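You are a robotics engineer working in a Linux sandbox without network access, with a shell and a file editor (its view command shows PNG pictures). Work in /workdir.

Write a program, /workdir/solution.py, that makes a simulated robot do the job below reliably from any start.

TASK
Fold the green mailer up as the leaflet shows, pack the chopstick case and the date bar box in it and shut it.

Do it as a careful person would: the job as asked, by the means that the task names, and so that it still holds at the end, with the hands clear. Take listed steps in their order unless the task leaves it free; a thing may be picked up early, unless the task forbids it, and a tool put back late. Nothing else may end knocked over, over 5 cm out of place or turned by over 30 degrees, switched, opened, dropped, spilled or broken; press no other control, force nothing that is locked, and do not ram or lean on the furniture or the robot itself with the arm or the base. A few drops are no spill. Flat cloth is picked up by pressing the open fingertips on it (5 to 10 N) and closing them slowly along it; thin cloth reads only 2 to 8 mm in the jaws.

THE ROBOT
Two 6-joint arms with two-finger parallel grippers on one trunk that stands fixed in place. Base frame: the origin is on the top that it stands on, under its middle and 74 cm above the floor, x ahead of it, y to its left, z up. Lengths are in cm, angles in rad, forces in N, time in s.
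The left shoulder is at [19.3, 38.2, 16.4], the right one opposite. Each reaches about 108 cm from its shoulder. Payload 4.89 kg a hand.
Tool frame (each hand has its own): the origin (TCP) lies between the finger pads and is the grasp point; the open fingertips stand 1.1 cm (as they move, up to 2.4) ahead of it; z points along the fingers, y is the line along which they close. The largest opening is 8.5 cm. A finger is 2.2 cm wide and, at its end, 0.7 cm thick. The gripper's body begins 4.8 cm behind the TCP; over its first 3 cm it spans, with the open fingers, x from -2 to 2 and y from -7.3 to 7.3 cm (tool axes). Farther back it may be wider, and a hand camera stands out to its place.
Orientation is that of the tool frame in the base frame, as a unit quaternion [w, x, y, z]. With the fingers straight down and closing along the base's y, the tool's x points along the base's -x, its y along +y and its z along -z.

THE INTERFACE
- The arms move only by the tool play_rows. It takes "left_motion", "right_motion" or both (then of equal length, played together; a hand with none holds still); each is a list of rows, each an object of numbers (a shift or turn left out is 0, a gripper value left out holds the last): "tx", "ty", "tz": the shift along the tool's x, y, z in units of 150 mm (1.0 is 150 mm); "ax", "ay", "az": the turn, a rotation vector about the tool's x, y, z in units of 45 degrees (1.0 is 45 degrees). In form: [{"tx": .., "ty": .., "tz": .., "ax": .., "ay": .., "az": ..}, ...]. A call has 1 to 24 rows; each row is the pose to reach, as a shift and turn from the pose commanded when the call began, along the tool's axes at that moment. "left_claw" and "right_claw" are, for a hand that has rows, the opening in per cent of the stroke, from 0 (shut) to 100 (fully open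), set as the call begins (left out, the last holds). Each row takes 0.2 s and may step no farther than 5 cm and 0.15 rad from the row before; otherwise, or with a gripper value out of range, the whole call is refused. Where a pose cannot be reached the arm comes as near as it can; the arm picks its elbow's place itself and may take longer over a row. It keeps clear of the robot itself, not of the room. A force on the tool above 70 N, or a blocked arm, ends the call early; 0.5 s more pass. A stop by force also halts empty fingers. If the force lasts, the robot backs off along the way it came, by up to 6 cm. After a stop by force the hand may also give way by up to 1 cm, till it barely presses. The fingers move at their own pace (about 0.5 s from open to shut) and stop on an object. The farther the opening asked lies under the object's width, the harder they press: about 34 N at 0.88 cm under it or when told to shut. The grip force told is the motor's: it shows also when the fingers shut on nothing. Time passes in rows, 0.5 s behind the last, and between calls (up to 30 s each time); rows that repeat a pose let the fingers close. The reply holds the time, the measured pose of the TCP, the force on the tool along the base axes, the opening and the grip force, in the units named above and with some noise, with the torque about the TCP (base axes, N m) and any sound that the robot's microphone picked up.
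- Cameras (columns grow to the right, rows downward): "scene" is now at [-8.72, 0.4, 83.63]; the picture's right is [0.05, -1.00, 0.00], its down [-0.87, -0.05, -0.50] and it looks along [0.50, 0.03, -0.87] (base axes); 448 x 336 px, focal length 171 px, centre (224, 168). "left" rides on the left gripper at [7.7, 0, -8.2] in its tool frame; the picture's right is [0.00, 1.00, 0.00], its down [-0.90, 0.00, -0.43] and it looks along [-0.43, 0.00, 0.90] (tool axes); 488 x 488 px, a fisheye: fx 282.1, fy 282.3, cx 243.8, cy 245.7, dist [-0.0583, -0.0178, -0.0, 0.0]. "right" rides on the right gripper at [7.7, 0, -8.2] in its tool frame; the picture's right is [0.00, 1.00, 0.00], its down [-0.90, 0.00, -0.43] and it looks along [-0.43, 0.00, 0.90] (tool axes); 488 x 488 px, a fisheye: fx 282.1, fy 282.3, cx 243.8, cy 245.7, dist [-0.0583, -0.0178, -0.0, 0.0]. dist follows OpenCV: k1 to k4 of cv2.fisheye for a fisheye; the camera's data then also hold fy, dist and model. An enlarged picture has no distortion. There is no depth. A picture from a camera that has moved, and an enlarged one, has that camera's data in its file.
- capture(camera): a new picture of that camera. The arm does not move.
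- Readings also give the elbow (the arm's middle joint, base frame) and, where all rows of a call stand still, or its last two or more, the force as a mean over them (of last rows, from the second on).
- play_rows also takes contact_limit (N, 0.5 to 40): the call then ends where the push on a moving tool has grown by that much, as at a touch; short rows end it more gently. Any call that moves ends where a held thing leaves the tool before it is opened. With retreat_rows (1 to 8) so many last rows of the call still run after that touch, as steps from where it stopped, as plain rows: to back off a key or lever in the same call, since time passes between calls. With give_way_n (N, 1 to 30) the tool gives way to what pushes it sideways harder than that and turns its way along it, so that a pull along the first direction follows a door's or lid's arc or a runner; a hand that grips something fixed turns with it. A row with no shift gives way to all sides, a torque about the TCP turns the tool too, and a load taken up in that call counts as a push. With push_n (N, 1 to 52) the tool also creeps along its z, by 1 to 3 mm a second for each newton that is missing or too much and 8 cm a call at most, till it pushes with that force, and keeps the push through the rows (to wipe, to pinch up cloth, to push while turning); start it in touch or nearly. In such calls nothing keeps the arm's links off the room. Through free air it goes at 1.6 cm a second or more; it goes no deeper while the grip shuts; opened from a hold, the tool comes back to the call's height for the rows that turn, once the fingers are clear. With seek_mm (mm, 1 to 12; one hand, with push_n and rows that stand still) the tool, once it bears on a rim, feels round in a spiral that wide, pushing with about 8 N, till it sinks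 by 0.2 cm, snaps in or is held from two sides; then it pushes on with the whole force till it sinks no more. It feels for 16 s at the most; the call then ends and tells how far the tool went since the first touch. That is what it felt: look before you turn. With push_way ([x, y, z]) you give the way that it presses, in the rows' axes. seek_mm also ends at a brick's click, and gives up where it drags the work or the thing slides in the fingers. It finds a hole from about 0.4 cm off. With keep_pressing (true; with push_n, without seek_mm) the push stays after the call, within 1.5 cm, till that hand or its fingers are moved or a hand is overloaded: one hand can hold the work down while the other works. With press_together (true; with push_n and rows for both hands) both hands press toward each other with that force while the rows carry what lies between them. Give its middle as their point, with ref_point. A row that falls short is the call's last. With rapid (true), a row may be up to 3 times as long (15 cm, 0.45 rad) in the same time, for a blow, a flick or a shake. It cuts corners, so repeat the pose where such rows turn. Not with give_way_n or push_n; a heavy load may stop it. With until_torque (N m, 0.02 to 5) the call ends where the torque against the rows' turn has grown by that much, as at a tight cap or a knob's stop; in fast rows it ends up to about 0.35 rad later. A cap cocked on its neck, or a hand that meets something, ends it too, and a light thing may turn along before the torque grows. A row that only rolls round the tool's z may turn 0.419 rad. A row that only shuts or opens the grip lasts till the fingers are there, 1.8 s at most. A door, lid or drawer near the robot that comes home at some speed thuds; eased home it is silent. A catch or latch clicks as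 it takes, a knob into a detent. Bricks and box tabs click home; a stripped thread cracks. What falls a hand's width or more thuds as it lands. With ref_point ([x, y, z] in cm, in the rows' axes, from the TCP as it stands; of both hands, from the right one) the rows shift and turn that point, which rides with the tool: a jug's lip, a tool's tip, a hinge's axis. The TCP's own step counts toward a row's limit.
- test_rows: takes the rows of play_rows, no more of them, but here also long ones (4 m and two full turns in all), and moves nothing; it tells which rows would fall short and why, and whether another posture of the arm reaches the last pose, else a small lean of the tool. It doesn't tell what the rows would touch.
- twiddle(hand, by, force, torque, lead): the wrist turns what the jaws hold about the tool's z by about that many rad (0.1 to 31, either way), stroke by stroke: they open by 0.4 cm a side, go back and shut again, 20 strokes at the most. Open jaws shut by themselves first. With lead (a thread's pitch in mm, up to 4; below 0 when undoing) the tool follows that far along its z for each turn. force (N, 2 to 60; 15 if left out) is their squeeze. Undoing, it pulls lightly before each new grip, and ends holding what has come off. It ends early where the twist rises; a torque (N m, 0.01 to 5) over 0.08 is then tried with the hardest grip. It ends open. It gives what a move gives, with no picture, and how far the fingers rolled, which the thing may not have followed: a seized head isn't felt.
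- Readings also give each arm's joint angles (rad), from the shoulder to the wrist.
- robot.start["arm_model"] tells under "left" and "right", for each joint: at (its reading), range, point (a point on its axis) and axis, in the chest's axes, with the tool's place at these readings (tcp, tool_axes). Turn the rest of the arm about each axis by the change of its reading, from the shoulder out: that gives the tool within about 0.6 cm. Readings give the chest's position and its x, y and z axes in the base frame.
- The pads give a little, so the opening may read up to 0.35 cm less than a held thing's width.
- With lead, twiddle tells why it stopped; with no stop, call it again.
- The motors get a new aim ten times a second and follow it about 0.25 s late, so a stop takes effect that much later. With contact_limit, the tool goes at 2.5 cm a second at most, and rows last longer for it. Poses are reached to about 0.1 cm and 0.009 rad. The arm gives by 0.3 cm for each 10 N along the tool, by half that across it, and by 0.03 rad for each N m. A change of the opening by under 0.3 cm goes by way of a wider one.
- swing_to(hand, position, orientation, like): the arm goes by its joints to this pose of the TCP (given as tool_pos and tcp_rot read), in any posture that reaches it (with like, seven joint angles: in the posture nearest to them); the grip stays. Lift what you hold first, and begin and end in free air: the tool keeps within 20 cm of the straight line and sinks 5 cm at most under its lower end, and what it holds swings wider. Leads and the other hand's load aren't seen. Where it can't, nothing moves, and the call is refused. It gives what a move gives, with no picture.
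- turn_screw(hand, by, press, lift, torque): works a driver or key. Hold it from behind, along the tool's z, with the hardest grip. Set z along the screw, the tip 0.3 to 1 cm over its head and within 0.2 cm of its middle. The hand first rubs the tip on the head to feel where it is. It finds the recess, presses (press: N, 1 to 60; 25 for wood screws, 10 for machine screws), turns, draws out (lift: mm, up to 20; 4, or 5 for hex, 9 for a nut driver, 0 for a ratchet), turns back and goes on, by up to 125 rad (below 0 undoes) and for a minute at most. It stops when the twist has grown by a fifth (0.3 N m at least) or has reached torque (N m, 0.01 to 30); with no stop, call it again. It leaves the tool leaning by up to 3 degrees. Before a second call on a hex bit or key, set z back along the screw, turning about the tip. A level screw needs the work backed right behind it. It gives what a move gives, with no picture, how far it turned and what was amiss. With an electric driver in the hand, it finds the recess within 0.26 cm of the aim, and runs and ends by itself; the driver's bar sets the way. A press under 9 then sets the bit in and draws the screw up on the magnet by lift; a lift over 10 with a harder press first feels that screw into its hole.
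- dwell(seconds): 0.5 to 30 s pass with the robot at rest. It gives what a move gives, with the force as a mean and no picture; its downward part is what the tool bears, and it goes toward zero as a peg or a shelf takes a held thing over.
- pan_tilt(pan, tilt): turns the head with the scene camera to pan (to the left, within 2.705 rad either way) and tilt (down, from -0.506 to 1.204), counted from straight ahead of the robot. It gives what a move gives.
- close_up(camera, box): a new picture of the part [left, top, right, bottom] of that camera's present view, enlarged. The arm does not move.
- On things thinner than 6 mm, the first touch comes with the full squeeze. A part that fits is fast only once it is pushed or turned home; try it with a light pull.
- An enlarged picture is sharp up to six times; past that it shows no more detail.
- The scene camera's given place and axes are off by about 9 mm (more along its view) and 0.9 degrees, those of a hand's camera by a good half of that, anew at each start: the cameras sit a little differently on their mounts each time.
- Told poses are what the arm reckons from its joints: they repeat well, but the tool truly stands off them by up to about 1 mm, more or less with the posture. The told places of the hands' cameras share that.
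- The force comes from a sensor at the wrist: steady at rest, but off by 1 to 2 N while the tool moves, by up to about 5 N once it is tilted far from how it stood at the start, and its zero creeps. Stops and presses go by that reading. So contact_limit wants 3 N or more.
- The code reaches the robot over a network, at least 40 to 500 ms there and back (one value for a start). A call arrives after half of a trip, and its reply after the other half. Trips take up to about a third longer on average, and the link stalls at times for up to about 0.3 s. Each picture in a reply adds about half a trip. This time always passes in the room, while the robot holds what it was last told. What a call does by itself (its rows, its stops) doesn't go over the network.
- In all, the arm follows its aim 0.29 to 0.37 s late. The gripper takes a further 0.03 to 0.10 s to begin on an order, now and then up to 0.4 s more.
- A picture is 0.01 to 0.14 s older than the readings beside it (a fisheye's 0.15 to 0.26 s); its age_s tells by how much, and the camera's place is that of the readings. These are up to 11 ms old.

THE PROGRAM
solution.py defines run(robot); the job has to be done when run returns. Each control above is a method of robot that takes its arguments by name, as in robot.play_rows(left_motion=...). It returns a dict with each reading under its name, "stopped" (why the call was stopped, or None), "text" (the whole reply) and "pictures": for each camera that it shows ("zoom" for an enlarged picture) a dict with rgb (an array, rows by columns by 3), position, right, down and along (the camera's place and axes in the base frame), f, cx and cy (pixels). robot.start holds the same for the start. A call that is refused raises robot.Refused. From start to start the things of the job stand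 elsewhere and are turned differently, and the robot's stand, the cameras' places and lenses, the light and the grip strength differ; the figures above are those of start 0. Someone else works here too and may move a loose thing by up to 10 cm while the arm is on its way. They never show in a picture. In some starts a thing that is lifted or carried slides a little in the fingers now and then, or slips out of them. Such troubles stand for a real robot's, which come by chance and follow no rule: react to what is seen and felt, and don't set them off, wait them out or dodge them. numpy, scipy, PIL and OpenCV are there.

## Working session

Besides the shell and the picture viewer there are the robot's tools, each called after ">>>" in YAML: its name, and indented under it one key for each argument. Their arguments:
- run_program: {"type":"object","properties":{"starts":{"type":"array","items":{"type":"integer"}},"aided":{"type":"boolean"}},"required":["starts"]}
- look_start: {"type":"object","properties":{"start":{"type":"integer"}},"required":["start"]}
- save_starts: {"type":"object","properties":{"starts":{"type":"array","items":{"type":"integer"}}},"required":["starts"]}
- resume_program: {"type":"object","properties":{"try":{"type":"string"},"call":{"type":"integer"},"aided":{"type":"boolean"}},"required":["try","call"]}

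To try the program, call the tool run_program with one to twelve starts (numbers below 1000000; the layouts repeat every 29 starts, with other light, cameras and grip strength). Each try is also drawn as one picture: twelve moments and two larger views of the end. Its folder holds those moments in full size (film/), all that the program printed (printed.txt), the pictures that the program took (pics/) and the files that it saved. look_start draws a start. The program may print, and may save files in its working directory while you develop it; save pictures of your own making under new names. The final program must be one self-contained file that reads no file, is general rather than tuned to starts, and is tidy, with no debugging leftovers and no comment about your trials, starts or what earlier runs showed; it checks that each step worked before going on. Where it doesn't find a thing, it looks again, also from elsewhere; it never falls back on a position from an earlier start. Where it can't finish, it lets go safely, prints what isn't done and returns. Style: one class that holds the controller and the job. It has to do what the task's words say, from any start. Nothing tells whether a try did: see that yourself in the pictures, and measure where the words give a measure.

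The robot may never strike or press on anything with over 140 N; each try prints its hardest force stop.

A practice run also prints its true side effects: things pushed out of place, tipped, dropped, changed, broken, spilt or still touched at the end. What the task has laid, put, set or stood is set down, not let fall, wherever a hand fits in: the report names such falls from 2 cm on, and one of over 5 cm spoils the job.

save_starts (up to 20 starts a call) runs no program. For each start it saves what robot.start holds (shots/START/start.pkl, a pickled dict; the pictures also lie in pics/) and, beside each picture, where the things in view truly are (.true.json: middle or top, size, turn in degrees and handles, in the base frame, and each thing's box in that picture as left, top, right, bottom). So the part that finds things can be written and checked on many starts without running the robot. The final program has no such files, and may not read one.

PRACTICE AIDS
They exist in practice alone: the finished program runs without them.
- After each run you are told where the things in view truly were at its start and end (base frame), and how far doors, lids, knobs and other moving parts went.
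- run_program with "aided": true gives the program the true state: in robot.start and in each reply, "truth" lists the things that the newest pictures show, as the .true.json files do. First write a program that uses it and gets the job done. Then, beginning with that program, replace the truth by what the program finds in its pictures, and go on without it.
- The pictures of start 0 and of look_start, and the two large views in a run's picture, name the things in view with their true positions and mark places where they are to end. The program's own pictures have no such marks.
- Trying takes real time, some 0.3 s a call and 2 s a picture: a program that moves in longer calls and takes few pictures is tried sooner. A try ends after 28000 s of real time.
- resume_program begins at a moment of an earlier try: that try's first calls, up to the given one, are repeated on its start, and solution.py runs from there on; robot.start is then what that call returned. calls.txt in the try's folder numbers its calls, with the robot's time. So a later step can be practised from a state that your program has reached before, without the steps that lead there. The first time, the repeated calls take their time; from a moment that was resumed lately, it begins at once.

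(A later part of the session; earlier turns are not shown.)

```bash
cd /workdir; sed -n 380,720p dev/c_job.py
```

```text
        """Fold the front wall well past upright, so that it stays up."""
        hand = self.hand(-1)

        def front(angle):
            return self.against(np.array([-6, -HALF_V, 0]), -V, WALL, angle, -1)
        self.hold_down(self.hand(1), 5, 3, -V, 6)
        self.let_go(hand, 5, 7)
        self.reach(hand, front(22), 11, 0)
        self.go(hand, [front(angle) for angle in sweep(22, 144, 10)])
        self.folds["front"] = 82
        self.wait(8)
        self.go(hand, [front(angle) for angle in sweep(144, 60, 15)])
        self.park(-1)

    def fold_walls(self):
        if sin(self.folds["yaw"]) < -0.7:
            self.turn_round()
        if self.frame[0, 0] > 0.85:
            self.settle(self.bench)
        self.fetch(self.bench)
        if self.folds["back"] < 20:
            self.break_back()
        elif self.folds["back"] < 52:
            self.tilt(np.linspace(0, 30, 8))
        if self.folds["back"] < 52:
            self.fold_back()
        self.fold_front()

    # ---- ears and side walls

    def tuck_ear(self, side, end):
        """Sweep an ear (end: -1 front, +1 back) round its crease till it lies against its wall."""
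        hand, turns = self.hand(side), [0, 30, 60, 90, 120, 145, 170]
        if end < 0:  # the wall's angle, where the finger meets the ear (out and up), and how the wrist leans (u and v)
            keys = [[84, 84, 84, 82, 76, 68, 64], [4.6] * 7, [2.6, 2.4, 1.9, 1.4, 1.4, 1.4, 1.4],
                    [0, 8, 15, 22, 25, 18, 10], [20, 20, 16, 5, -8, -18, -15]]
        else:
            keys = [[84, 84, 84, 80, 72, 62, 56], [5.2, 5, 4.8, 4.6, 4.6, 4.6, 4.6], [1.4] * 7,
                    [27, 28, 28, 25, 25, 18, 10], [-20, -18, -14, -8, -10, -18, -15]]

        def finger(turn, gap=0.0):
            wall, radius, height, lean_u, lean_v = (np.interp(turn, turns, key) for key in keys)
            up, inward = np.array([0, end * cos(wall), sin(wall)]), np.array([0, -end * sin(wall), cos(wall)])
            back = side * U * sin(turn) - inward * cos(turn)
            point = np.array([10 * side, HALF_V * end, 0.15]) + radius * (side * U * cos(turn) + inward * sin(turn))
            point += up * max(height - point[2], 0.3) / up[2]
            R = leaning(side * lean_u, end * lean_v, side * U)
            return self.tool(point + back * (0.15 + 1.1 * abs(back @ R[:, 0]) + 0.75 * abs(back @ R[:, 1]) + gap), R)
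        if end > 0:
            self.reach(hand, self.tool((18.5 * side, 10.8, 2), leaning(10 * side, -20, side * U)), 12, 0)
            self.go(hand, [shifted(finger(0, 3.4), UP * 0.6), finger(0, 1)])
        else:
            self.reach(hand, finger(0, 2.6), 12, 0)
        self.go(hand, [finger(0, 1)] + [finger(turn) for turn in np.linspace(0, 160, 14)])
        self.folds["front ear" if end < 0 else "back ear", side] = 90
        self.wait(3)
        R = leaning(side * 12, 0, side * U)
        self.go(hand, [finger(145)] + [self.tool((u * side, v * end, z), R) for u, v, z in ((5.4, 1.8, 2), (4.4, 0.5, 2), (5.5, 0, 9))])

    def steady(self, side):
        """Pin the mailer with this side's hand: by that side's wall if it is built, else by the floor."""
        self.settle(self.bench)
        if self.folds["inner", side] > 60 and self.folds["outer", side] > 75:
            self.pinch_side(side)
            self.go(self.hand(side), [self.side_pinch(side, -depth) for depth in (0.25, 0.5, 0.7)])
        else:
            self.hold_down(self.hand(side), 6.5 * side, 0, side * U, 7, 22)
        #D self.f(self.hand(side), 'steady')

    def tuck_ears(self, side):
        self.steady(-side)
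        for end, name in ((1, "back ear"), (-1, "front ear")):
            if self.folds[name, side] < 70:
                self.tuck_ear(side, end)
        self.park(side)

    def raise_side(self, side):
        """Break the creases of a side's inner and outer wall, so that both stand up a little."""
        hand, out = self.hand(side), side * U
        self.steady(-side)
        if self.folds["inner", side] < 60:
            if self.folds["inner", side] < 10:
                self.pry(hand, 17.72 * out, out, 6.6, 9, 12)
            else:
                self.reach(hand, self.against(17.72 * out - V, out, 7.2, 10), 12, 0)
            self.go(hand, [self.against(17.72 * out - V, out, 6.6, angle) for angle in np.linspace(18, 180, 18)])
            self.folds.update({("top", side): 11, ("inner", side): 84})
            self.wait(3)
            self.go(hand, [self.against(17.72 * out - V, out, 6.6, angle) for angle in np.linspace(180, 70, 6)])
        if self.folds["outer", side] < 10:
            self.pry(hand, HALF_U * out, out, 7.5, 7, 0 if self.aim[hand][0][2] < 12 else 12)
        else:
            self.reach(hand, self.against(HALF_U * out - V, out, 8.5, 12), 14, 0)
        self.go(hand, [self.against(HALF_U * out - V, out, 7.4, angle) for angle in np.linspace(20, 89, 8)])
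        self.folds["outer", side] = 46
        self.wait(2)
        self.go(hand, [self.tool(out * 19 + UP * 6.5, axes(DOWN, out))])
        if self.folds["outer", -side] < 75:
            self.nudge_front(side)
        self.park(side)

    def nudge_front(self, side):
        """Set the front wall upright again."""
        def at(v):
            return self.tool((6 * side, v - 1.25, 4.6), axes(DOWN, -V))
        self.reach(self.hand(side), at(-10.2), 12, 0)
        self.go(self.hand(side), [at(v) for v in (-9, -8, -7.2, -6.6, -6.2, -6.2, -6.2, -6.2, -6.2, -7, -8)])
        self.folds["front"] = 83

    def hold_back_wall(self, side):
        """Pinch a back ear, raise the back wall by it and pin the mailer down with it."""
        def ear(wall, back=0.0):
            up, inward = np.array([0, cos(wall), sin(wall)]), np.array([0, -sin(wall), cos(wall)])
            R = leaning(0, 76 - wall, -V)
            return self.tool(np.array([10 * side, HALF_V, 0.15]) + 4.0 * inward + 0.15 * up - back * R[:, 2], R)
        self.settle(self.bench)
        hand, rest = self.hand(side), self.folds["back"]
        self.reach(hand, ear(rest, 7), 14, 3, loose=True)
        self.go(hand, [ear(rest, 3.5), ear(rest)])
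        self.pinch(hand, "the back ear")
        self.go(hand, [ear(wall) for wall in sweep(rest, 86, 4.2)] + [ear(86, -d) for d in (0.3, 0.6, 0.9)])
        #D self.f(hand, 'ear up')
        self.folds["back"] = 87

    def roll_side(self, side):
        """Raise a side wall, roll its inner wall over the ears and press its two tabs home."""
        hand = self.hand(side)

        def straddle(u, z, lean, width, forward=16):
            """The open jaws across the wall, by the outer finger's tip."""
            R = spin(U, forward) @ leaning(side * lean, 0, -V)
            return self.tool((side * u, 2.7, z), R, tip(width) + V * side * np.sign(R[0, 1]) * width / 2)
        if self.folds["back"] < 80 or self.folds["outer", -side] < 75:
            self.hold_back_wall(-side)
        else:
            self.steady(-side)
        self.reach(hand, straddle(17.2 if self.folds["top", side] < 20 else 15.7, 3.4, 10, STROKE), 16, STROKE)
        self.go(hand, [straddle(HALF_U + 5.7 * cos(a) + 0.15 * sin(a), 0.15 + 5.7 * sin(a), 14, STROKE) for a in (35, 45, 55, 65, 75, 83)]
                + [straddle(10.85, 6.1, 30, STROKE)])
        for width in (7.3, 6.1, 4.9):
            self.go(hand, [straddle(10.85, 6.1, 30, width)], width)
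        self.go(hand, [straddle(10.75, z, lean, 4.9) for z, lean in ((6.0, 24), (5.8, 18), (5.4, 12), (4.8, 7), (4.2, 3), (3.6, 0))])
        for width in (3.9, 2.9, 1.9, 1.0):
            self.go(hand, [straddle(10.55, 3.6, 0, width)], max(width - 1, 0))
        #D self.f(hand, 'shut')
        self.folds["top", side] = 30
        self.go(hand, [straddle(10.9, z, 0, 1.8, lean) for z, lean in ((3.6, 16), (3.6, 16), (3.5, 25), (3.3, 34), (3.1, 42))], 1.8)
        self.go(hand, [straddle(10.5, 3.1, 0, 1, 42)] * 3, 0.9)
        z = 3.0
        for width in (0.9,) * 7 + (1.4, 0, 1.4, 0.9, 1.4, 0, 1.4):
            z -= np.clip(GIVE * (53 - self.push(hand)[2]), -0.3, 0.45)
            self.play({hand: [straddle(10.5, z, 0, 1, 42)] * 3}, width)
            if self.heard.count("click") > 1:
                break
        #D self.f(hand, 'pushed %.1f %s' % (z, self.heard))
        self.let_go(hand)
        self.let_go(self.hand(-side))
        self.must(self.heard.count("click") > 1, "a side wall's tabs have not clicked home")
        self.folds.update({("outer", side): 90, ("top", side): 85, ("inner", side): 95, "front": 85})

    # ---- the lid

    @staticmethod
    def on_lid(shut, u, along, out=0.0):
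        """A point by the lid, along it from its crease and out from its inner face, and those two ways."""
        way, inward = np.array([0, -sin(shut), cos(shut)]), np.array([0, -cos(shut), -sin(shut)])
        return np.array([u, HALF_V + 0.15, WALL + 0.15]) + along * way + out * inward, way, inward

    def side_pinch(self, side, back=0.0):
        R = leaning(0, -24, -V)
        return self.tool(np.array([10 * side, -1.5, 4.2]) - back * R[:, 2], R)

    def pinch_side(self, side):
        hand = self.hand(side)
        self.reach(hand, self.side_pinch(side, 5.2), 14, 3.5, loose=True)
        self.go(hand, [self.side_pinch(side)])
        self.pinch(hand, "a side wall", 3 * CARD)

    def fold_flap(self):
        """Crease the tuck flap while the other hand holds a side wall."""
        holder, hand, rest = self.hand(1), self.hand(-1), self.folds["back"] + self.folds["lid"] - 90

        def pinch(flap, radius=1.7):
            way = self.on_lid(flap + rest, 0, 0)[1]
            return self.tool(self.on_lid(rest, -4, LID)[0] + radius * way, axes(-way, -U))
        self.settle(self.bench)
        self.pinch_side(1)
        self.slide(self.flap_bench, lambda: {holder: self.side_pinch(1)})
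        start = self.folds["flap"]
        self.reach(hand, pinch(start, 7.5), 29, 5)
        self.go(hand, [pinch(start)])
        self.pinch(hand, "the flap")
        self.go(hand, [pinch(flap) for flap in sweep(start, 100, 6)])
        self.folds["flap"] = 54
        self.wait(2)
        self.go(hand, [pinch(flap) for flap in np.linspace(100, 55, 8)])
        self.let_go(hand, 3)
        self.park(-1)
        self.slide(self.wing_bench, lambda: {holder: self.side_pinch(1)})
        self.let_go(holder, 3.5)

    def fold_wings(self):
        """Crease the lid by its wings, fold them in, and lower them between the side walls."""
        def pinch(side, turn, shut, back=0.0):
            root, way, inward = self.on_lid(shut, 9.2 * side, 7.8)
            wing = side * U * cos(turn) + inward * sin(turn)
            R = axes(-way * cos(32) - wing * sin(32), -wing)
            return self.tool(root + 2.8 * wing - back * R[:, 2], R)

        def both(stops, width=None):
            self.go_both({self.hand(side): self.route(self.hand(side), [pinch(side, *stop) for stop in stops]) for side in (1, -1)}, width)
        rest = self.folds["back"] + self.folds["lid"] - 90
        if rest < 20:
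            self.settle(self.wing_bench)
        turns = {side: self.folds["wing", side] for side in (1, -1)}
        for side, turn in turns.items():
            self.reach(self.hand(side), pinch(side, turn, rest, 5.5), 20, 4, loose=side > 0)
        self.go_both({self.hand(side): [pinch(side, turn, rest)] for side, turn in turns.items()})
        self.go_both({hand: [self.aim[hand]] * 3 for hand in HANDS}, 0)
        for hand in HANDS:
            self.note_load(hand, "a wing", CARD)
        if rest < 30:
            both([(0, shut) for shut in sweep(rest, 40, 6)])
            self.slide(self.lid_bench, lambda: {self.hand(side): pinch(side, 0, 40) for side in (1, -1)})
            both([(0, shut) for shut in sweep(40, 72, 6)])
            #D self.f('left', 'creased'); self.f('right'); self.tell()
            self.folds["lid"] = 42
            self.wait(3)
            both([(0, shut) for shut in sweep(72, 30, 7)] + [(turn, np.interp(turn, [0, 40], [30, 18])) for turn in sweep(0, 96, 6)])
        else:
            self.go_both({self.hand(side): [pinch(side, turn, shut) for shut in sweep(rest, 18, 5)] for side, turn in turns.items()})
            both([(turn, 18) for turn in sweep(max(turns.values()), 96, 6)])
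        #D self.f('left', 'wings in'); self.f('right'); self.tell()
        self.folds.update({("wing", 1): 87, ("wing", -1): 87})
        both([(96, shut) for shut in sweep(18, 36, 5)] + [(94, 40), (94, 43)])
        self.wait(2)
        #D self.f('left', 'lid down'); self.f('right'); self.tell()
        both([(94, 43)] * 3, 1.8)
        both([(94, 43, back) for back in (2, 4, 6)])
        self.go_both({self.hand(side): [shifted(self.aim[self.hand(side)], self.frame @ U * 7 * side)] for side in (1, -1)})

    def tuck_flap(self):
        """Lead the flap in behind the front wall and press the lid shut; the other hand backs the mailer."""
        backer, hand, width = self.hand(1), self.hand(-1), 5.0
        self.settle(self.last_bench)
        rest = self.folds["lid"]

        def astride(lid, flap, gap=0.0):
            """One fingertip on the lid and the other on the flap, with the crease between them."""
            crease, way, _ = self.on_lid(lid, 0, LID + 0.15 * sin(flap / 2) / cos(flap / 2), -0.15)
            behind = np.interp(flap, [53, 90, 113], [2, 3, 5])
            ahead = np.sqrt(width ** 2 - (behind * sin(flap)) ** 2) - behind * cos(flap)
            a, b = crease - behind * way, crease + ahead * self.on_lid(lid + flap, 0, 0)[1]
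            return self.tool((a + b) / 2, axes(np.cross(U, b - a), -U), tip(width) + UP * gap)

        def backing(u, gap, z):
            return self.tool((u, HALF_V + 1.4 + gap, z), leaning(35, 0, V))
        self.reach(backer, backing(2, 1.8, 5), 24, 0, loose=True)
        self.go(backer, [backing(2, 0, 5)])
        self.reach(hand, astride(rest - 10, 50, 2), 23, width)
        if rest < 75:
            low = max(48, rest + 3)
            self.go(hand, [astride(lid, 52) for lid in sweep(rest - 10, low, 4)] + [astride(low, flap) for flap in sweep(52, 113, 7)])
            #D self.f(hand, 'flap'); self.tell()
            self.go(hand, [astride(lid, 113) for lid in sweep(low, 71, 3.3)])
            self.go(hand, [astride(np.interp(flap, [50, 113], [78, 71]), flap) for flap in np.linspace(113, -10, 16)])
        else:
            self.go(hand, [astride(rest - 10, -10, 1), astride(rest, -10)])
        self.folds.update({"lid": 90, "flap": 89, "back": 91})
        idle = self.push(hand)[2]
        for lids in ((82, 86, 89), (91,), (93,), (95,)):
            self.go(hand, [astride(lid, -10) for lid in lids])
            if self.push(hand)[2] - idle > 5:
                break
        #D self.f(hand, 'press')
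        self.wait(4)
        self.go(hand, [astride(lid, -10) for lid in (88, 80, 70)])
        self.go(backer, [backing(2, 2.5, 6), backing(7, 2.5, 14)])
        self.park(-1)

    # ---- the job

    def steps(self):
        """Each step's name, its action, and the least angle that some creases must show after it."""
        yield "clear the bench", self.clear_bench, {}
        yield "fold up the front and the back wall", self.fold_walls, {"back": 52, "front": 70}
        for side in (1, -1):
            yield "fold in two ears", partial(self.tuck_ears, side), {("back ear", side): 70, ("front ear", side): 70}
        for side in (-1, 1):
            yield "crease a side wall", partial(self.raise_side, side), {("outer", side): 30, ("inner", side): 60}
            yield "roll a side wall over its ears", partial(self.roll_side, side), {("outer", side): 80}
        yield "pack " + self.bar.name, self.pack_bar, {}
        yield "pack " + self.case.name, partial(self.pack, self.case, -1.5, 5), {}
        yield "fold the flap", self.fold_flap, {"lid": -20, "flap": 35}
        yield "fold in the wings", self.fold_wings, {"lid": 28, ("wing", 1): 72, ("wing", -1): 72}
        yield "shut the lid", self.tuck_flap, {"lid": 82, "flap": 70}

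    def do(self, action, wanted):
        """Do a step till the pictures show it done; after a mishap, start it again from what they show."""
        creases, self.heard = list(dict.fromkeys(["back", "front", *wanted])), ""

        def folded():
            return all(self.folds[crease] > least for crease, least in wanted.items())
        for _ in range(4):
            try:
                action()
                self.park(1, -1)
                left_at = dict(self.folds)
                self.look(*creases)
                for crease in creases:  # card only springs back
                    self.folds[crease] = min(self.folds[crease], left_at[crease] + 4)
                if folded():
                    return
            except (Trouble, self.robot.Refused) as trouble:
                print("Starting a step again:", trouble)
                #D self.troubled(trouble)
                self.clear()
                self.look(*creases)
                self.park(1, -1)
        self.must(wanted and folded(), "a step failed again and again")

    def work(self):
        todo = list(self.steps())
        try:
            self.survey()
            while todo:
                self.do(*todo[0][1:])
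                del todo[0]
        except (Trouble, self.robot.Refused) as trouble:
            print("Stopped because %s. Not done: %s." % (trouble, "; ".join(name for name, _, _ in todo)))
            #D self.troubled(trouble)
            self.clear()


def run(robot):
    Job(robot).work()
```

```bash
cd /workdir; cat dev/dry.py; cat tmp/dB.py; cat tmp/p2.py; cat tmp/d8.py; cat tmp/dall.sh; cat tmp/full.txt; cat dev/mk.sh dev/brief.sh dev/dbg2.py
```

```text
import pickle, inspect, json, sys, numpy as np
sys.path.insert(0,'/workdir/dev'); import build
exec(build.final())
np.set_printoptions(precision=1,suppress=True,linewidth=200)
LEAF=False
def seg(X,a,c):
    t=np.clip((X-a)@(c-a)/((c-a)@(c-a)),0,1); return np.linalg.norm(X-a-t[:,None]*(c-a),axis=1).min()
def margins(o,hand,q):
    k=1 if hand=='left' else -1
    p,R,pts,ax=o.forward(hand,q)
    L=lambda a,b:np.linspace(a,b,8); sh=pts[1]; c=np.array([6,42*k,sh[2]]); el=pts[3]; el2=el+(sh-c)-((el-c)@ax[1])*ax[1]; foot=np.array([6,42*k,0.]); grip=L(pts[6],p-R[:,2]*5); cam=p+R@[7.7,0,-9]
    m=min(seg(L(pts[5],pts[6]),sh,el2)-14.2,seg(grip,c,sh)-12.5,seg(cam[None],c,sh)-10.1,seg(grip,foot,foot+[0,0,8])-17,seg(pts[4][None],foot,foot+[0,0,18])-14.4)
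    cn=pts[6]-R[:,2]*((pts[6]-pts[5])@R[:,2]); e=lambda a,b,d:a+unit(a-b)*d
    X=np.vstack([L(pts[3],pts[4]),L(e(pts[4],pts[5],2),pts[5]),L(e(pts[5],cn,2.5),cn),L(e(cn,pts[6],2.5),pts[6]),L(pts[6],p),cam])
    A=np.vstack([X,el2]); o.big=getattr(o,'big',{}); o.big[hand]=np.vstack([L(foot,c),L(c,e(sh,c,1.5)),L(sh,el2),L(e(el2,el,1.5),el)])
    H=np.array([[0,0,2.4],[1.1,0,2.4],[-1.1,0,2.4],[2,7,-5],[-2,7,-5],[2,-7,-5],[-2,-7,-5],[10,2,-6],[10,-2,-6],[10,0,-11],[-5.5,0,-7],[-5.5,0,-13]])@R.T+p
    def board(P): # distance to the leaflet's face
        a,c=np.array([44.5,0.]),np.array([63.5,26.5]); Q=P[:,::2]; t=np.clip((Q-a)@(c-a)/((c-a)@(c-a)),0,1); d=Q-a-t[:,None]*(c-a)
        return np.minimum(np.linalg.norm(d,axis=1)*np.where((d[:,0]>0)&(t<1),-1,1),69-P[:,0])
    LL=np.r_[board(H),board(X[:-9])-6,board(X[-9:-3])-4.5]; lf=LL.min(); o.part=(int(LL.argmin())-12,np.vstack([H,X])[LL.argmin()].round())
    return dict(leaf=lf if LEAF else 99,m=m,elx=min(el[0],el2[0]),y=-(A[:,1]*k).max(),x=-A[:,0].max(),z=np.vstack([pts[4:],cam+[0,0,3]])[:,2].min(),q6=175-abs(np.degrees(q[6])),mast=np.linalg.norm(X[:,:2],axis=1).min()),X
class Fake:
    class Refused(Exception): pass
    def __init__(s,k):
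        s.start=pickle.load(open(f'/workdir/shots/{k}/start.pkl','rb')); s.o=Job(s.start and s); s.cmd=dict(s.o.aim); s.q={h:np.array(s.start[h+'_joint angles']) for h in HANDS}
        s.w={h:8.5 for h in HANDS}; s.t=0; s.log={}; s.X={h:margins(s.o,h,s.q[h])[1] for h in HANDS}
    def rep(s):
        r={'clock':s.t,'stopped':None,'text':'every row is in reach'}
        for h in HANDS:
            x,y,z,w=Rotation.from_matrix(s.cmd[h][1]).as_quat()
            r.update({h+'_tool_pos':s.cmd[h][0],h+'_tcp_rot':[w,x,y,z],h+'_contact_force':[0,0,0],h+'_ft_torque':[0,0,0],h+'_gripper_width':s.w[h],h+'_joint angles':s.q[h]})
        return r
    def dwell(s,seconds): s.t+=seconds+.5; return s.rep()
    def play_rows(s,**a):
        names=[f.function for f in inspect.stack(0)][::-1]; i=max([0]+[j for j,n in enumerate(names) if n in ('main','work','do','fold_walls','turn_round')]); tag=names[i+1]
        if not s.log or not list(s.log)[-1].endswith(':'+tag): s.log[f'{len(s.log)}:{tag}']={}
        D=s.log[list(s.log)[-1]]; c0=dict(s.cmd); n=0
        for h in HANDS:
            if h+'_claw' in a: s.w[h]=a[h+'_claw']*.085
        for j in range(24):
            for h in HANDS:
                rows=a.get(h+'_motion') or []
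                if j>=len(rows): continue
                n=j+1; r=rows[j]; p,R=c0[h]
                s.cmd[h]=(p+R@np.array([r['tx'],r['ty'],r['tz']])*15,R@Rotation.from_rotvec(np.array([r['ax'],r['ay'],r['az']])*np.pi/4).as_matrix())
                s.q[h]=s.o.follow(h,[s.cmd[h]],s.q[h])[0]; M,s.X[h]=margins(s.o,h,s.q[h])
                M['miss']=-np.linalg.norm(s.o.forward(h,s.q[h])[0]-s.cmd[h][0]); dd=np.linalg.norm(s.X['left'][:,None]-s.X['right'][None],axis=2); M['other']=dd.min(); oh=HANDS[h=='left']; dist=lambda a,b:np.linalg.norm(a[:,None]-b[None],axis=2).min(); M['arm']=min(dist(s.X[h],s.o.big[oh]),dist(s.o.big[h],s.X[oh])); M['wrist']=min(dd[:32].min(),dd[:,:32].min())
                if M['leaf']<min(D.get(h[0]+'.leaf',9),2): s.why=getattr(s,'why',{}); s.why[list(s.log)[-1],h[0]]=(round(M['leaf'],1),s.o.part,[f.lineno for f in inspect.stack(0)][::-1][i+1:i+3],s.cmd[h][0].round())
                if M['y']<min(D.get(h[0]+'.y',0),-47) and LEAF and h=='left': s.why=getattr(s,'why',{}); s.why[list(s.log)[-1],'y']=(round(M['y'],1),s.X[h][s.X[h][:,1].argmax()].round(),[f.lineno for f in inspect.stack(0)][::-1][i+1:i+3],s.cmd[h][0].round())
                for k,v in M.items(): D[h[0]+'.'+k]=min(D.get(h[0]+'.'+k,1e9),v)
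        s.t+=.2*n+.7; return s.rep()
    LIM=dict(leaf=2,m=1.5,elx=-17,y=-58,x=-62,z=7,q6=5,mast=11,miss=-.2,other=8.5,wrist=9,arm=12.5)
    def report(s,full=False):
        for n,D in s.log.items():
            bad=' '.join('%s %.1f'%(k,v) for k,v in D.items() if full or v<s.LIM[k[2:]])
            if bad: print('  ',n,bad)
        print('   t',round(s.t))
    def test_rows(s,**a):
        (k,rows),=a.items(); h=k[:-7]; p,R=s.cmd[h]; q=s.q[h]; last=s.cmd[h]
        for r in rows:
            pose=(p+R@np.array([r['tx'],r['ty'],r['tz']])*15,R@Rotation.from_rotvec(np.array([r['ax'],r['ay'],r['az']])*np.pi/4).as_matrix())
            q=s.o.follow(h,line(last,pose),q)[-1]; last=pose; M=margins(s.o,h,q)[0]
            if np.linalg.norm(margins(s.o,h,q)[1][:,None]-np.vstack([s.X[HANDS[h=='left']],s.o.big[HANDS[h=='left']]])[None],axis=2).min()<11 or M['m']<-.15 or M['mast']<9.5 or np.degrees(q[3])>163.5 or np.linalg.norm(s.o.forward(h,q)[0]-pose[0])>.3: return {'text':'fall short'}
        return {'text':'ok'}
    def pan_tilt(s,**a): return s.rep()
def truth(k):
    T={}
    for f in (f'/workdir/shots/{k}/pics/000_{c}.true.json' for c in ('scene','left','right')): T.update({t['name']:t for t in json.load(open(f))['things']})
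    return T
class Dry(Job):
    def __init__(s,r,k):
        super().__init__(r); s.T=truth(k)
        for th,n in ((s.mailer,'green mailer'),(s.bar,'date bar box'),(s.case,'chopstick case')):
            if n in s.T: th.state.update(zip(PLACE,(*s.T[n]['centre'][:2],s.T[n]['yaw'])))
        s.notes=[]
    def must(s,ok,what):
        if not ok and ('out of reach' in what or 'be taken' in what): raise Trouble(what)
    def survey(s):
        for p,camera in (((42,30,26),V),((26,14,22),U),((32,13,22),-U),((30,12,22),V)): s.spread(p,DOWN,camera)
        s.choose_benches()
    def find(s,item): s.spread(*LOOKOUTS[0],-U)
    def look(s,*a,**k): return 0
    def glance(s): pass
    def check_loads(s): pass
    def push(s,h): return np.zeros(3) if inspect.stack(0)[1].function!='roll_side' else np.array([0,0,50.])
    def snap(s,c): return None
    def fit(s,*a): return 1
    def search(s,item,*a):
        item.state.update(zip(PLACE,(*s.at((0,-.5 if item is s.bar else -2,0))[:2],s.folds['yaw']))); return 1
    def do(s,action,wanted): action(); s.park(1,-1)
    def shove(s,item):
        hand,c,al,ac=s.lie(item); op=s.play; got=[]
        def play(paths,*a,**k):
            if k.get('contact_limit')==15: got.extend([paths[hand][-1][0]-s.aim[hand][0],s.aim[hand][0]+s.aim[hand][1]@SHUT_TIP-c])
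            return op(paths,*a,**k)
        s.play=play; super().shove(item); del s.play; d=got[0]-1.0*unit(got[0]); e=c+d
        if abs(d@ac)>5 and abs(got[1]@al)>2: e=c+ac*2; item.state['yaw']+=35*np.sign(np.cross(got[1],d)[2])
        s.notes.append((item.colour[0],c[:2].round(),'shove',e[:2].round(),'room %.1f'%s.room(item,e,al))); item.state.update(x=e[0],y=e[1])
    def move_aside(s,item,style):
        s.notes.append((item.colour[0],np.array([item.state[k] for k in PLACE]).round(),style[1:])); super().move_aside(item,style); s.notes.append(int(item.state['y']))
exec(open('dev/dry.py').read())
LEAF=True; Fake.LIM.update(y=-70,x=-62,elx=-40)
src=build.final().split('\n')
for k in map(int,sys.argv[1:]):
    r=Fake(k); b=Dry(r,k); print(k,[b.folds[k] for k in PLACE])
    b.work()
    print(k,b.notes,b.folds['flip']); r.report()
    for k,v in getattr(r,'why',{}).items(): print(k,v[0],v[1],v[3],src[v[2][0]-1].strip()[:60])
exec(open('dev/dry.py').read())
LEAF=True
def ev(b,poses,tag=''):
    X={};out=[]
    for h,pose in poses.items():
        q=b.follow(h,b.over(h,[pose],16))[-1]; M,X[h]=margins(b,h,q); pts=b.forward(h,q)[2]
        out.append('%s(%3.0f,%3.0f) m%5.1f mast%3.0f leaf%4.1f q6%4.0f ely%3.0f'%(h[0],*pose[0][:2],M['m'],M['mast'],min(M['leaf'],9.9),np.degrees(q[6]),-M['y']))
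    d=np.linalg.norm(X['left'][:,None]-X['right'][None],axis=2).min() if len(X)>1 else 99
    print(tag,' | '.join(out),'other %.1f'%d)
def job(k):
    r=Fake(k); b=Dry(r,k); b.survey(); b.park(1,-1); return b
def fingers(b,point,lean=(0,0),cam=None):
    hands={side:HANDS[int(side*b.frame[1,0]<0)] for side in (1,-1)}
    return {h:b.tool(np.multiply(point,[side,1,1]),leaning(side*lean[0],lean[1],side*U if cam is None else cam(side))) for side,h in sorted(hands.items(),key=lambda x:x[1])}
if __name__=='__main__' and len(sys.argv)<2:
  for k in (15,23,25):
    b=job(k); f=b.folds['flip']; x0=b.folds['x']; print(k)
    ev(b,fingers(b,(11.6,26.6,0)),'flap0')
    b.folds.update(x=x0-1,y=4*f); ev(b,fingers(b,(9.65,26.6,0)),'flap1'); ev(b,fingers(b,(14.8,13.8,0)),'notch')
    if k==15:
      for yaw in (230,210,190,175):
        for x,y in ((19,3),(19,-3)):
          b.folds.update(x=x,y=y,yaw=yaw); ev(b,fingers(b,(12.8,13.8,0)),'%d %d %d'%(x,y,yaw))
      b.folds.update(x=18,y=0,yaw=90)
      for lean in ((25,0),(20,-25),(20,-35),(15,-40)): ev(b,fingers(b,(13.2,0,2.5),lean),str(lean))
exec(open('dev/dry.py').read())
for k in map(int,sys.argv[1:]):
    r=Fake(k); b=Dry(r,k)
    try: b.work()
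    except Trouble as e: print('FAIL',e)
    print(k,b.notes); r.report()
cd /workdir; python3 tmp/d8.py 0 1 2 3 4 5 6 7 8 9 10 11 12 > tmp/o1.txt 2>&1 & python3 tmp/d8.py 13 14 16 17 18 19 20 21 22 24 26 27 28 > tmp/o2.txt 2>&1; wait; cat tmp/o1.txt tmp/o2.txt | grep -v -E "fold_back l.elx -21.. l.y -60..$|tuck_ears ..m 1..$|fold_flap r.x -6...$|fold_wings l.elx -2... l.x -6... r.elx -2... r.x -6...$|2[0-9]:park l.x|2[0-9]:park l.elx -2...$|tuck_flap l.elx -2...$|   t " | sed -e 's/array//g' -e 's/  */ /g'
def main(b,robot): b.work()
cd /workdir; python3 dev/build.py debug; date +%T
cd /workdir; date +%T; for D in $(ls -d runs/${1}_*/); do echo "== $D $(grep -E '^-- ' $D/log.txt | tail -1)"; grep -E -A${3:-0} "^(TROUBLE|FAILED|GLANCE|Starting|Stopped|STOP)|LOST|!!" $D/log.txt | grep -v -E "^--$|left the tool|!! heard" | sed -e 's/: /:/g' -e "s/'//g" -e 's/, /,/g' -e 's/  */ /g' -e 's/\[ /[/g' -e 's/ \]/]/g' | cut -c1-${2:-170} | head -${4:-8}; done

import os, builtins, pickle, traceback
np.set_printoptions(precision=2,suppress=True,linewidth=220)
_log=open('log.txt','w')
def print(*a): builtins.print(*a,file=_log,flush=True)
START=int(os.getcwd().split('start')[-1].split('_')[0]) if 'start' in os.getcwd() else -1
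NAMES={'front':'front wall','back':'back wall','lid':'lid','flap':'tuck flap'}
for _s,_n in ((1,'right'),(-1,'left')):
    for _k,_v in (('front ear','front ear'),('back ear','back ear'),('wing','lid wing'),('outer','outer wall'),('top','wall top'),('inner','inner wall')): NAMES[_k,_s]=_n+' '+_v
def short(k): return k if isinstance(k,str) else ''.join(w[0] for w in k[0].split())+'+-'[k[1]<0]
class Dbg(Job):
    aided=False; keep=True
    def __init__(s,robot,resume=None):
        s.aided='truth' in robot.start
        if resume:
            robot.start.update(robot.dwell(seconds=0.5)); robot.start.setdefault('pictures',{'scene':None}); robot.start['pictures'].setdefault('scene',None); robot.start['arm_model']=resume['model']
        super().__init__(robot); s.T={}; s.n=0; s.calls=0
        s.resume=resume; s.k=0; s.upto=99
        if resume:
            s.mounts=resume['mounts']; s.folds.update(resume['folds']); s.head=s.snap('scene'); s.bar.state.update(resume['bar']); s.case.state.update(resume['case'])
            s.far_edge=resume['front']; s.bench,s.flap_bench,s.wing_bench,s.lid_bench,s.last_bench=resume['benches']; s.k=resume['k']; s.bar.side,s.case.side=resume['sides']
    def survey(s):
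        if not s.resume: super().survey(); s.save()
    def steps(s): return list(super().steps())[s.k:s.upto]
    def do(s,action,wanted):
        super().do(action,wanted); s.k+=1; s.save()
    def save(s):
        fl=lambda d:{k:float(v) for k,v in d.items()}
        print('-- %d done t=%.1f'%(s.k,s.reply['clock']))
        open('state_%d.txt'%s.k,'w').write(repr(dict(model=s.model,mounts=fl(s.mounts),folds=fl(s.folds),front=float(s.far_edge),bar=fl(s.bar.state),case=fl(s.case.state),k=s.k,sides=(s.bar.side,s.case.side),
            benches=[tuple(map(float,b)) for b in (s.bench,s.flap_bench,s.wing_bench,s.lid_bench,s.last_bench)])))
    def glanced(s,agreed,moved):
        if agreed<0.8 or moved>0.5: print('GLANCE t=%.0f ag %.2f moved %.1f'%(s.reply['clock'],agreed,moved),s.merr(),s.counts,' '.join('%s:%.0f/%.0f'%(short(k),s.folds[k],v) for k,v in s.true().items() if abs(v-s.folds[k])>7))
    def troubled(s,e):
        print('TROUBLE t=%.0f'%s.reply['clock'],[f.name+':%d'%f.lineno for f in traceback.extract_tb(e.__traceback__)][1:]); s.f('left'); s.f('right'); s.tell()
    def note(s,stopped,short):
        if stopped and 'changed by as much' not in stopped: print('STOP',stopped[:110])
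        known=('clock','stopped','text','pictures','truth','chest','head pan','left_','right_','left joints','right joints')
        for k,v in s.reply.items():
            if not k.startswith(known+('stops so far','hardest press')): print('  !!',k[:60],str(v)[:160])
    def got(s,r):
        if s.reply['clock']!=getattr(s,'tT',None): s.T={}
        s.tT=s.reply['clock']; s.T.update({t['name'].replace('green mailer ',''):t for t in r.get('truth',[])})
    def true(s): return {k:s.T[n]['now'] for k,n in NAMES.items() if n in s.T and 'now' in s.T[n]}
    def merr(s):
        m=s.T.get('green mailer')
        return 'err %s%s'%((s.local(np.array(m['centre']))[:2]*-1).round(2),'%.1f'%wrap(s.folds['yaw']-m['yaw'])+(' tilt %d'%m['tilt'] if m['tilt'] else '')) if m else ''
    def its(s): return ' '.join('%s %s %d%s'%(n[0],s.local(np.array(t['centre'])).round(1),wrap(t['yaw']-s.folds['yaw'],180),' tilt%d'%t['tilt'] if t.get('tilt') else '') for n,t in s.T.items() if n in ('chopstick case','date bar box') and np.abs(s.local(np.array(t['centre'])))[0]<14)
    def tell(s,cam='scene'):
        if not s.aided or QUIET: return
        s.snap(cam); print('  t=%.0f'%s.reply['clock'],s.merr(),' '.join('%s:%.0f'%(short(k),v) for k,v in s.true().items() if abs(v-s.folds[k])>4),s.its())
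    def dump(s,kind,**d):
        s.n+=1
        if s.keep:
            d['views']=[{k:v for k,v in x.items() if k!='shades'} for x in d['views']]
            pickle.dump(dict(d,mounts=s.mounts,T=s.T,folds=dict(s.folds)),open('%s%02d.pkl'%(kind,s.n),'wb'))
    def looked(s,views,believed,creases,agreed,lost):
        s.dump('look',views=views,believed=dict(believed),creases=creases); tr=s.true()
        print('LOOK%d t=%.0f'%(s.n,s.reply['clock']),'%.1f %.1f %.1f'%tuple(s.folds[k] for k in PLACE),s.merr(),'ag %.2f'%agreed,'LOST'*lost,s.counts[-3:],' '.join('%s:%.0f/%s'%(short(k),s.folds[k],'%.0f'%tr[k] if k in tr else '') for k in NAMES if k in creases or abs(tr.get(k,s.folds[k])-s.folds[k])>5),s.its())
    def found(s,item,views,tag):
        s.dump('item',views=views,item=item.name,state=dict(item.state)); t=s.T.get(item.name[4:]); st=item.state
        print('ITEM%d t=%.0f'%(s.n,s.reply['clock']),item.colour,tag,'%.1f %.1f %.0f'%(st['x'],st['y'],st['yaw']),'err %.2f %.2f %.1f'%(st['x']-t['centre'][0],st['y']-t['centre'][1],wrap(st['yaw']-t['yaw'],180)) if t else '',s.counts)
    def f(s,h,tag=''):
        p,R=s.pose(h); w=s.opening(h)
        print(tag,h[0],s.local(p+R@tip(w)).round(1),'F',s.push(h).round(0),'w',w)
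QUIET=False
def run(robot):
    b=Dbg(robot,RESUME)
    try: main(b,robot); print('END t=%.0f'%b.reply['clock'])
    except Exception as e:
        print('FAILED',repr(e),[f.name+':%d'%f.lineno for f in traceback.extract_tb(e.__traceback__)][1:]); b.f('left'); b.f('right'); b.tell()
RESUME=None
```

```bash
cd /workdir; bash tmp/dall.sh 2>&1 | cut -c1-200
```

```text
0 [('y', ([19., 34.]), 'shove', ([29., 43.]), 'room 8.4'), ('r', ([ 20., -37., 145.]), (40, 1)), -35]
 0:survey l.y -71.0
 5:fold_back l.elx -20.6 l.y -60.7
 29:park l.elx -19.4
1 [('y', ([ 6., 19., 151.]), (25, 0)), 35]
2 [('y', ([ 9., 27.]), 'shove', ([22., 32.]), 'room 8.3'), ('y', ([22., 32., 23.]), (25, 1)), 35]
 0:survey r.y -62.8
 5:fold_back l.elx -20.1 l.y -60.4
 22:pack r.m 1.0
 28:tuck_flap l.elx -19.4
 29:park l.elx -18.6
3 [('y', ([16., 28., -5.]), (40, 1)), 35, ('r', ([ 22., -38., 79.]), (25, 1)), -35]
4 [('r', ([ 24., -32., 32.]), (25, 0)), -35]
 5:fold_back l.elx -20.5 l.y -60.6
 29:park l.elx -19.3
5 [('y', ([ 16., 26., 117.]), (25, 0)), 35, ('r', ([ 20., -44., -30.]), (25, 1)), -46]
 0:survey r.y -66.3
 5:fold_back l.elx -20.2 l.y -60.5
 28:tuck_flap l.elx -19.6
 29:park l.elx -18.8
6 [('y', ([ 17., 28., -34.]), (25, 0)), 35]
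 0:survey r.y -65.3
 5:fold_back l.elx -20.7 l.y -60.7
 29:park l.elx -19.5
7 [('y', ([ 2., 28.]), 'shove', ([16., 29.]), 'room 8.7'), ('y', ([16., 29., 3.]), (40, 1)), 35, ('r', ([ 27., -37., 98.]), (25, 1)), -35]
 1:clear_bench l.m 0.8 r.m 1.5
8 [('y', ([ 19., 30., -35.]), (25, 0)), 35, ('r', ([ 23., -41., 131.]), (25, 1)), -40]
 0:survey r.y -70.0
 5:fold_back l.elx -20.3 l.y -60.5
 28:tuck_flap l.elx -19.8
 29:park l.elx -19.0
9 [('r', ([ 8., -23., -163.]), (25, 1)), -35]
 0:survey l.y -91.3
 3:fetch l.elx -19.1
10 [('y', ([24., 44., 54.]), (25, 1)), 40, ('r', ([ 6., -21., -78.]), (25, 0)), -35]
 0:survey l.y -87.3
 1:clear_bench r.mast 9.6
11 [('y', ([ 20., 36., -131.]), (50, 1)), 35]
 0:survey r.y -61.9
 1:clear_bench l.m 0.3 l.y -60.1
 5:fold_back l.elx -18.7 l.y -59.8
 28:tuck_flap l.elx -17.2
12 [('r', ([ 4., -28.]), 'shove', ([ 17., -31.]), 'room 5.9'), ('r', ([ 17., -31., 166.]), (40, 1)), -35]
 0:survey l.y -84.6
 1:clear_bench r.m 0.7
13 [('y', ([ 5., 26.]), 'shove', ([17., 33.]), 'room 2.1'), ('y', ([17., 33., 28.]), (50, 1)), 35]
 0:survey l.y -62.7
 1:clear_bench l.m 0.6
 5:fold_back l.elx -19.2 l.y -60.0
 28:tuck_flap l.elx -18.1
 29:park l.elx -17.3
14 [('y', ([ 19., 31., -180.]), (25, 1)), 35]
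 0:survey r.y -75.3
 22:pack r.y -63.3
16 [('r', ([ 14., -29.]), 'shove', ([ 25., -37.]), 'room 6.5')]
 0:survey r.y -59.6
 22:pack r.m 1.4
17 [('y', ([ 3., 21., -24.]), (25, 0)), 35, ('r', ([ 19., -42.]), 'shove', ([ 19., -50.]), 'room 10.0'), ('r', ([ 19., -50.]), 'shove', ([ 21., -50.]), 'room 10.0')]
 0:survey r.y -66.9
 1:clear_bench l.m 1.1 r.m -0.1 r.y -66.1
 5:fold_back l.elx -18.7 l.y -59.7
 22:pack r.m 1.4 r.y -60.0
 26:fold_wings l.elx -21.0 l.x -70.7 r.elx -21.0 r.x -70.7
18 [('y', ([ 14., 24., 177.]), (25, 1)), 35]
 0:survey r.y -77.9
 5:fold_back l.elx -18.7 l.y -59.8
 22:pack r.y -61.4
 26:fold_wings l.elx -21.0 l.x -70.7 r.elx -21.0 r.x -70.7
19 [('y', ([ 6., 26.]), 'shove', ([20., 31.]), 'room -1.6'), ('y', ([ 20., 31., -160.]), (40, 1)), 40, ('r', ([ 22., -34., 121.]), (50, 1)), -35]
 0:survey l.y -63.5
 1:clear_bench r.y -60.7
20 [('y', ([20., 39., 98.]), (40, 1)), 40, ('r', ([ 1., -23., -142.]), (25, 1)), -35]
 0:survey l.y -74.3
 1:clear_bench l.m 1.0
 3:fetch l.elx -18.0
 5:fold_back l.elx -20.9 l.y -60.8
 29:park l.elx -19.9
21 [('r', ([ 4., -21., -32.]), (12, 1)), -35]
 0:survey l.y -76.5
 1:clear_bench r.y -58.4
 5:fold_back l.elx -19.5 l.y -60.2
 28:tuck_flap l.elx -18.6
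 29:park l.elx -17.8
22 [('y', ([14., 26., 20.]), (50, 1)), 35]
 1:clear_bench l.m 0.8
 5:fold_back l.elx -18.9 l.y -59.9
 28:tuck_flap l.elx -17.8
24 [('r', ([ 18., -32., -108.]), (25, 0)), -35]
 0:survey l.y -81.5
 1:clear_bench r.m 1.1 r.elx -17.1
 5:fold_back l.elx -20.6 l.y -60.6
 29:park l.elx -19.3
26 [('y', ([32., 34., 55.]), (25, 0)), 35, ('r', ([ 20., -33.]), 'shove', ([ 21., -32.]), 'room 3.5'), ('r', ([ 21., -32., -26.]), (25, 1)), -35]
 1:clear_bench r.m 0.5
27 [('y', ([ 1., 20., 26.]), (12, 1)), 35]
 1:clear_bench l.y -59.1
 5:fold_back l.elx -18.7 l.y -59.7
 26:fold_wings l.elx -21.0 l.x -70.7 r.elx -21.0 r.x -70.7
28 [('y', ([22., 37., 86.]), (40, 1)), 35]
 1:clear_bench l.m 1.4
 5:fold_back l.elx -20.1 l.y -60.4
 28:tuck_flap l.elx -19.4
 29:park l.elx -18.6
```

```bash
cd /workdir; python3 tmp/dB.py 15 23 25 2>&1 | cut -c1-220
```

```text
15 [10.0, -17.4, -99.0]
15 [('y', array([ 20., -44.]), 'shove', array([ 17., -51.]), 'room 5.6'), ('y', array([ 17., -51.]), 'shove', array([ 21., -41.]), 'room 1.5'), ('y', array([ 21., -41.,  68.]), (40, 1)), -46, ('r', array([  24.,   13., -
   0:survey r.y -88.7
   1:clear_bench r.m 0.7
   3:haul l.other 7.4 l.wrist 7.4 r.m -1.0 r.other 6.7 r.wrist 6.7
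   4:settle r.other 6.0 r.wrist 7.2 l.m 1.0 l.q6 -58.5 l.other 5.9 l.wrist 5.9
   7:fold_back l.leaf 1.9
   8:fold_front l.leaf 1.8
   10:tuck_ears r.leaf 1.4 r.m 0.3
   12:tuck_ears l.leaf 1.4 l.m 0.3
   28:fold_wings r.leaf -0.7 l.leaf -0.7
   29:park r.leaf -0.0 l.leaf -0.0
   30:tuck_flap r.m -4.5 l.m -4.5
   t 844
('0:survey', 'y') -50.0 [-8. 50. 56.] [26. 14. 22.] return axes([-sin(u) / cos(u), -sin(v) / cos(v), -1], camera
('1:clear_bench', 'y') -47.7 [28. 48. 32.] [30. 35.  6.] self.ready(item, True)
('4:settle', 'y') -55.0 [-14.  55.  51.] [17. 18. 14.] self.fetch(place)
('7:fold_back', 'l') 1.9 (-8, array([50.,  2., 11.])) [43.  4.  6.] self.tilt(np.linspace(30, 0, 8))
('8:fold_front', 'l') 1.8 (-10, array([43.,  6.,  2.])) [42.  6.  4.] self.reach(hand, front(22), 11, 0)
('10:tuck_ears', 'r') 1.4 (-6, array([ 48., -13.,   7.])) [ 39. -15.   4.] self.tuck_ear(side, end)
('12:tuck_ears', 'l') 1.4 (-8, array([48., 13.,  7.])) [39. 15.  4.] self.tuck_ear(side, end)
('24:pack', 'y') -47.7 [28. 48. 32.] [30. 35.  6.] self.must(any(self.take(item, self.ready(item)) for _ in ran
('26:fold_flap', 'y') -52.8 [-3. 53. 56.] [18.  6. 29.] self.reach(hand, pinch(start, 7.5), 29, 5)
('28:fold_wings', 'l') -0.7 (24, array([52., 11., 20.])) [26. 12. 13.] self.go_both({self.hand(side): [shifted(self.aim[self.hand(s
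('28:fold_wings', 'r') -0.7 (24, array([ 52., -11.,  20.])) [ 26. -12.  13.] self.go_both({self.hand(side): [shifted(self.aim[self.hand(s
('29:park', 'r') -0.0 (24, array([ 52., -15.,  21.])) [ 26. -16.  14.] self.go(hand, self.over(hand, [pose], 14), 0)
('29:park', 'l') -0.0 (24, array([52., 15., 21.])) [26. 16. 14.] self.go(hand, self.over(hand, [pose], 14), 0)
('30:tuck_flap', 'y') -51.1 [-26.  51.  43.] [18. 14. 20.] self.settle(self.last_bench)
23 [11.6, -23.3, -94.0]
23 [('r', array([20., 17., 71.]), (25, 0)), 35] -1.0
   0:survey r.y -88.7
   3:haul l.other 7.0 l.wrist 7.0 r.m -0.4 r.other 6.9 r.wrist 6.9
   4:settle r.other 6.0 r.wrist 7.2 l.q6 -58.6 l.other 5.9 l.wrist 5.9
   7:fold_back l.leaf 1.9
   8:fold_front l.leaf 1.8
   10:tuck_ears r.leaf 1.4 r.m 0.3
   12:tuck_ears l.leaf 1.4 l.m 0.3
   28:fold_wings r.leaf -0.7 l.leaf -0.7
   29:park r.leaf -0.0 l.leaf -0.0
   30:tuck_flap r.m -4.5 l.m -4.5
   t 799
('0:survey', 'y') -50.0 [-8. 50. 56.] [26. 14. 22.] return axes([-sin(u) / cos(u), -sin(v) / cos(v), -1], camera
('1:clear_bench', 'y') -47.7 [28. 48. 50.] [30. 35. 24.] self.ready(item, True)
('4:settle', 'y') -53.9 [-14.  54.  52.] [19. 18. 14.] self.fetch(place)
('7:fold_back', 'l') 1.9 (-8, array([50.,  2., 11.])) [43.  4.  6.] self.tilt(np.linspace(30, 0, 8))
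('8:fold_front', 'l') 1.8 (-10, array([43.,  6.,  2.])) [42.  6.  4.] self.reach(hand, front(22), 11, 0)
('10:tuck_ears', 'r') 1.4 (-6, array([ 48., -13.,   7.])) [ 39. -15.   4.] self.tuck_ear(side, end)
('12:tuck_ears', 'l') 1.4 (-8, array([48., 13.,  7.])) [39. 15.  4.] self.tuck_ear(side, end)
('24:pack', 'y') -47.7 [28. 48. 32.] [30. 35.  6.] self.must(any(self.take(item, self.ready(item)) for _ in ran
('26:fold_flap', 'y') -52.8 [-3. 53. 56.] [18.  6. 29.] self.reach(hand, pinch(start, 7.5), 29, 5)
('28:fold_wings', 'l') -0.7 (24, array([52., 11., 20.])) [26. 12. 13.] self.go_both({self.hand(side): [shifted(self.aim[self.hand(s
('28:fold_wings', 'r') -0.7 (24, array([ 52., -11.,  20.])) [ 26. -12.  13.] self.go_both({self.hand(side): [shifted(self.aim[self.hand(s
('29:park', 'r') -0.0 (24, array([ 52., -15.,  21.])) [ 26. -16.  14.] self.go(hand, self.over(hand, [pose], 14), 0)
('29:park', 'l') -0.0 (24, array([52., 15., 21.])) [26. 16. 14.] self.go(hand, self.over(hand, [pose], 14), 0)
('30:tuck_flap', 'y') -51.0 [-26.  51.  43.] [18. 14. 20.] self.settle(self.last_bench)
25 [12.1, 18.0, -99.0]
25 [('y', array([ 29.,  -9., -10.]), (25, 0)), -35] 1.0
   0:survey l.y -77.8
   3:haul r.other 7.0 r.wrist 7.0 l.m 0.2 l.other 7.0 l.wrist 7.0
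   4:settle l.other 6.0 l.wrist 7.2 r.q6 -58.5 r.other 5.9 r.wrist 5.9
   7:fold_back r.leaf 1.9
   8:fold_front r.leaf 1.8
   10:tuck_ears l.leaf 1.4 l.m 0.3
   12:tuck_ears r.leaf 1.4 r.m 0.3
   28:fold_wings l.leaf -0.7 r.leaf -0.7
   29:park l.leaf -0.0 r.leaf -0.0
   30:tuck_flap l.m -4.5 r.m -4.5
   t 793
('0:survey', 'y') -77.8 [31. 78. 40.] [31. 78. 26.] return axes([-sin(u) / cos(u), -sin(v) / cos(v), -1], camera
('1:clear_bench', 'y') -47.7 [-5. 48. 57.] [30. 12. 24.] self.ready(item, True)
('3:haul', 'y') -59.2 [-5. 59. 54.] [ 7. 13. 14.] self.park(1, -1)
('6:break_back', 'y') -48.0 [-1. 48. 58.] [22.  8. 15.] self.hold_down(hand, 5.5, 10.4, V, 6)
('7:fold_back', 'y') -61.1 [-0. 61. 54.] [11. 13. 20.] self.reach(hand, behind(16, 3.2), 20, 0)
('7:fold_back', 'r') 1.9 (-6, array([50., -2., 11.])) [43. -4.  6.] self.tilt(np.linspace(30, 0, 8))
('8:fold_front', 'r') 1.8 (-10, array([43., -6.,  2.])) [42. -6.  4.] self.reach(hand, front(22), 11, 0)
('10:tuck_ears', 'l') 1.4 (-8, array([48., 13.,  7.])) [39. 15.  4.] self.tuck_ear(side, end)
('12:tuck_ears', 'r') 1.4 (-6, array([ 48., -13.,   7.])) [ 39. -15.   4.] self.tuck_ear(side, end)
('16:roll_side', 'y') -49.7 [-2. 50. 57.] [23. 10. 14.] self.hold_back_wall(-side)
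('24:pack', 'y') -55.7 [23. 56. 33.] [29. 49.  8.] self.must(any(self.take(item, self.ready(item)) for _ in ran
('28:fold_wings', 'l') -0.7 (24, array([52., 11., 20.])) [26. 12. 13.] self.go_both({self.hand(side): [shifted(self.aim[self.hand(s
('28:fold_wings', 'r') -0.7 (24, array([ 52., -11.,  20.])) [ 26. -12.  13.] self.go_both({self.hand(side): [shifted(self.aim[self.hand(s
('29:park', 'l') -0.0 (24, array([52., 15., 21.])) [26. 16. 14.] self.go(hand, self.over(hand, [pose], 14), 0)
('29:park', 'r') -0.0 (24, array([ 52., -15.,  21.])) [ 26. -16.  14.] self.go(hand, self.over(hand, [pose], 14), 0)
('30:tuck_flap', 'y') -53.6 [-13.  54.  53.] [19.  3. 24.] self.reach(backer, backing(2, 1.8, 5), 24, 0, loose=True)
('31:park', 'y') -50.9 [-18.  51.  51.] [20.  9. 16.] self.go(hand, self.over(hand, [pose], 14), 0)
```

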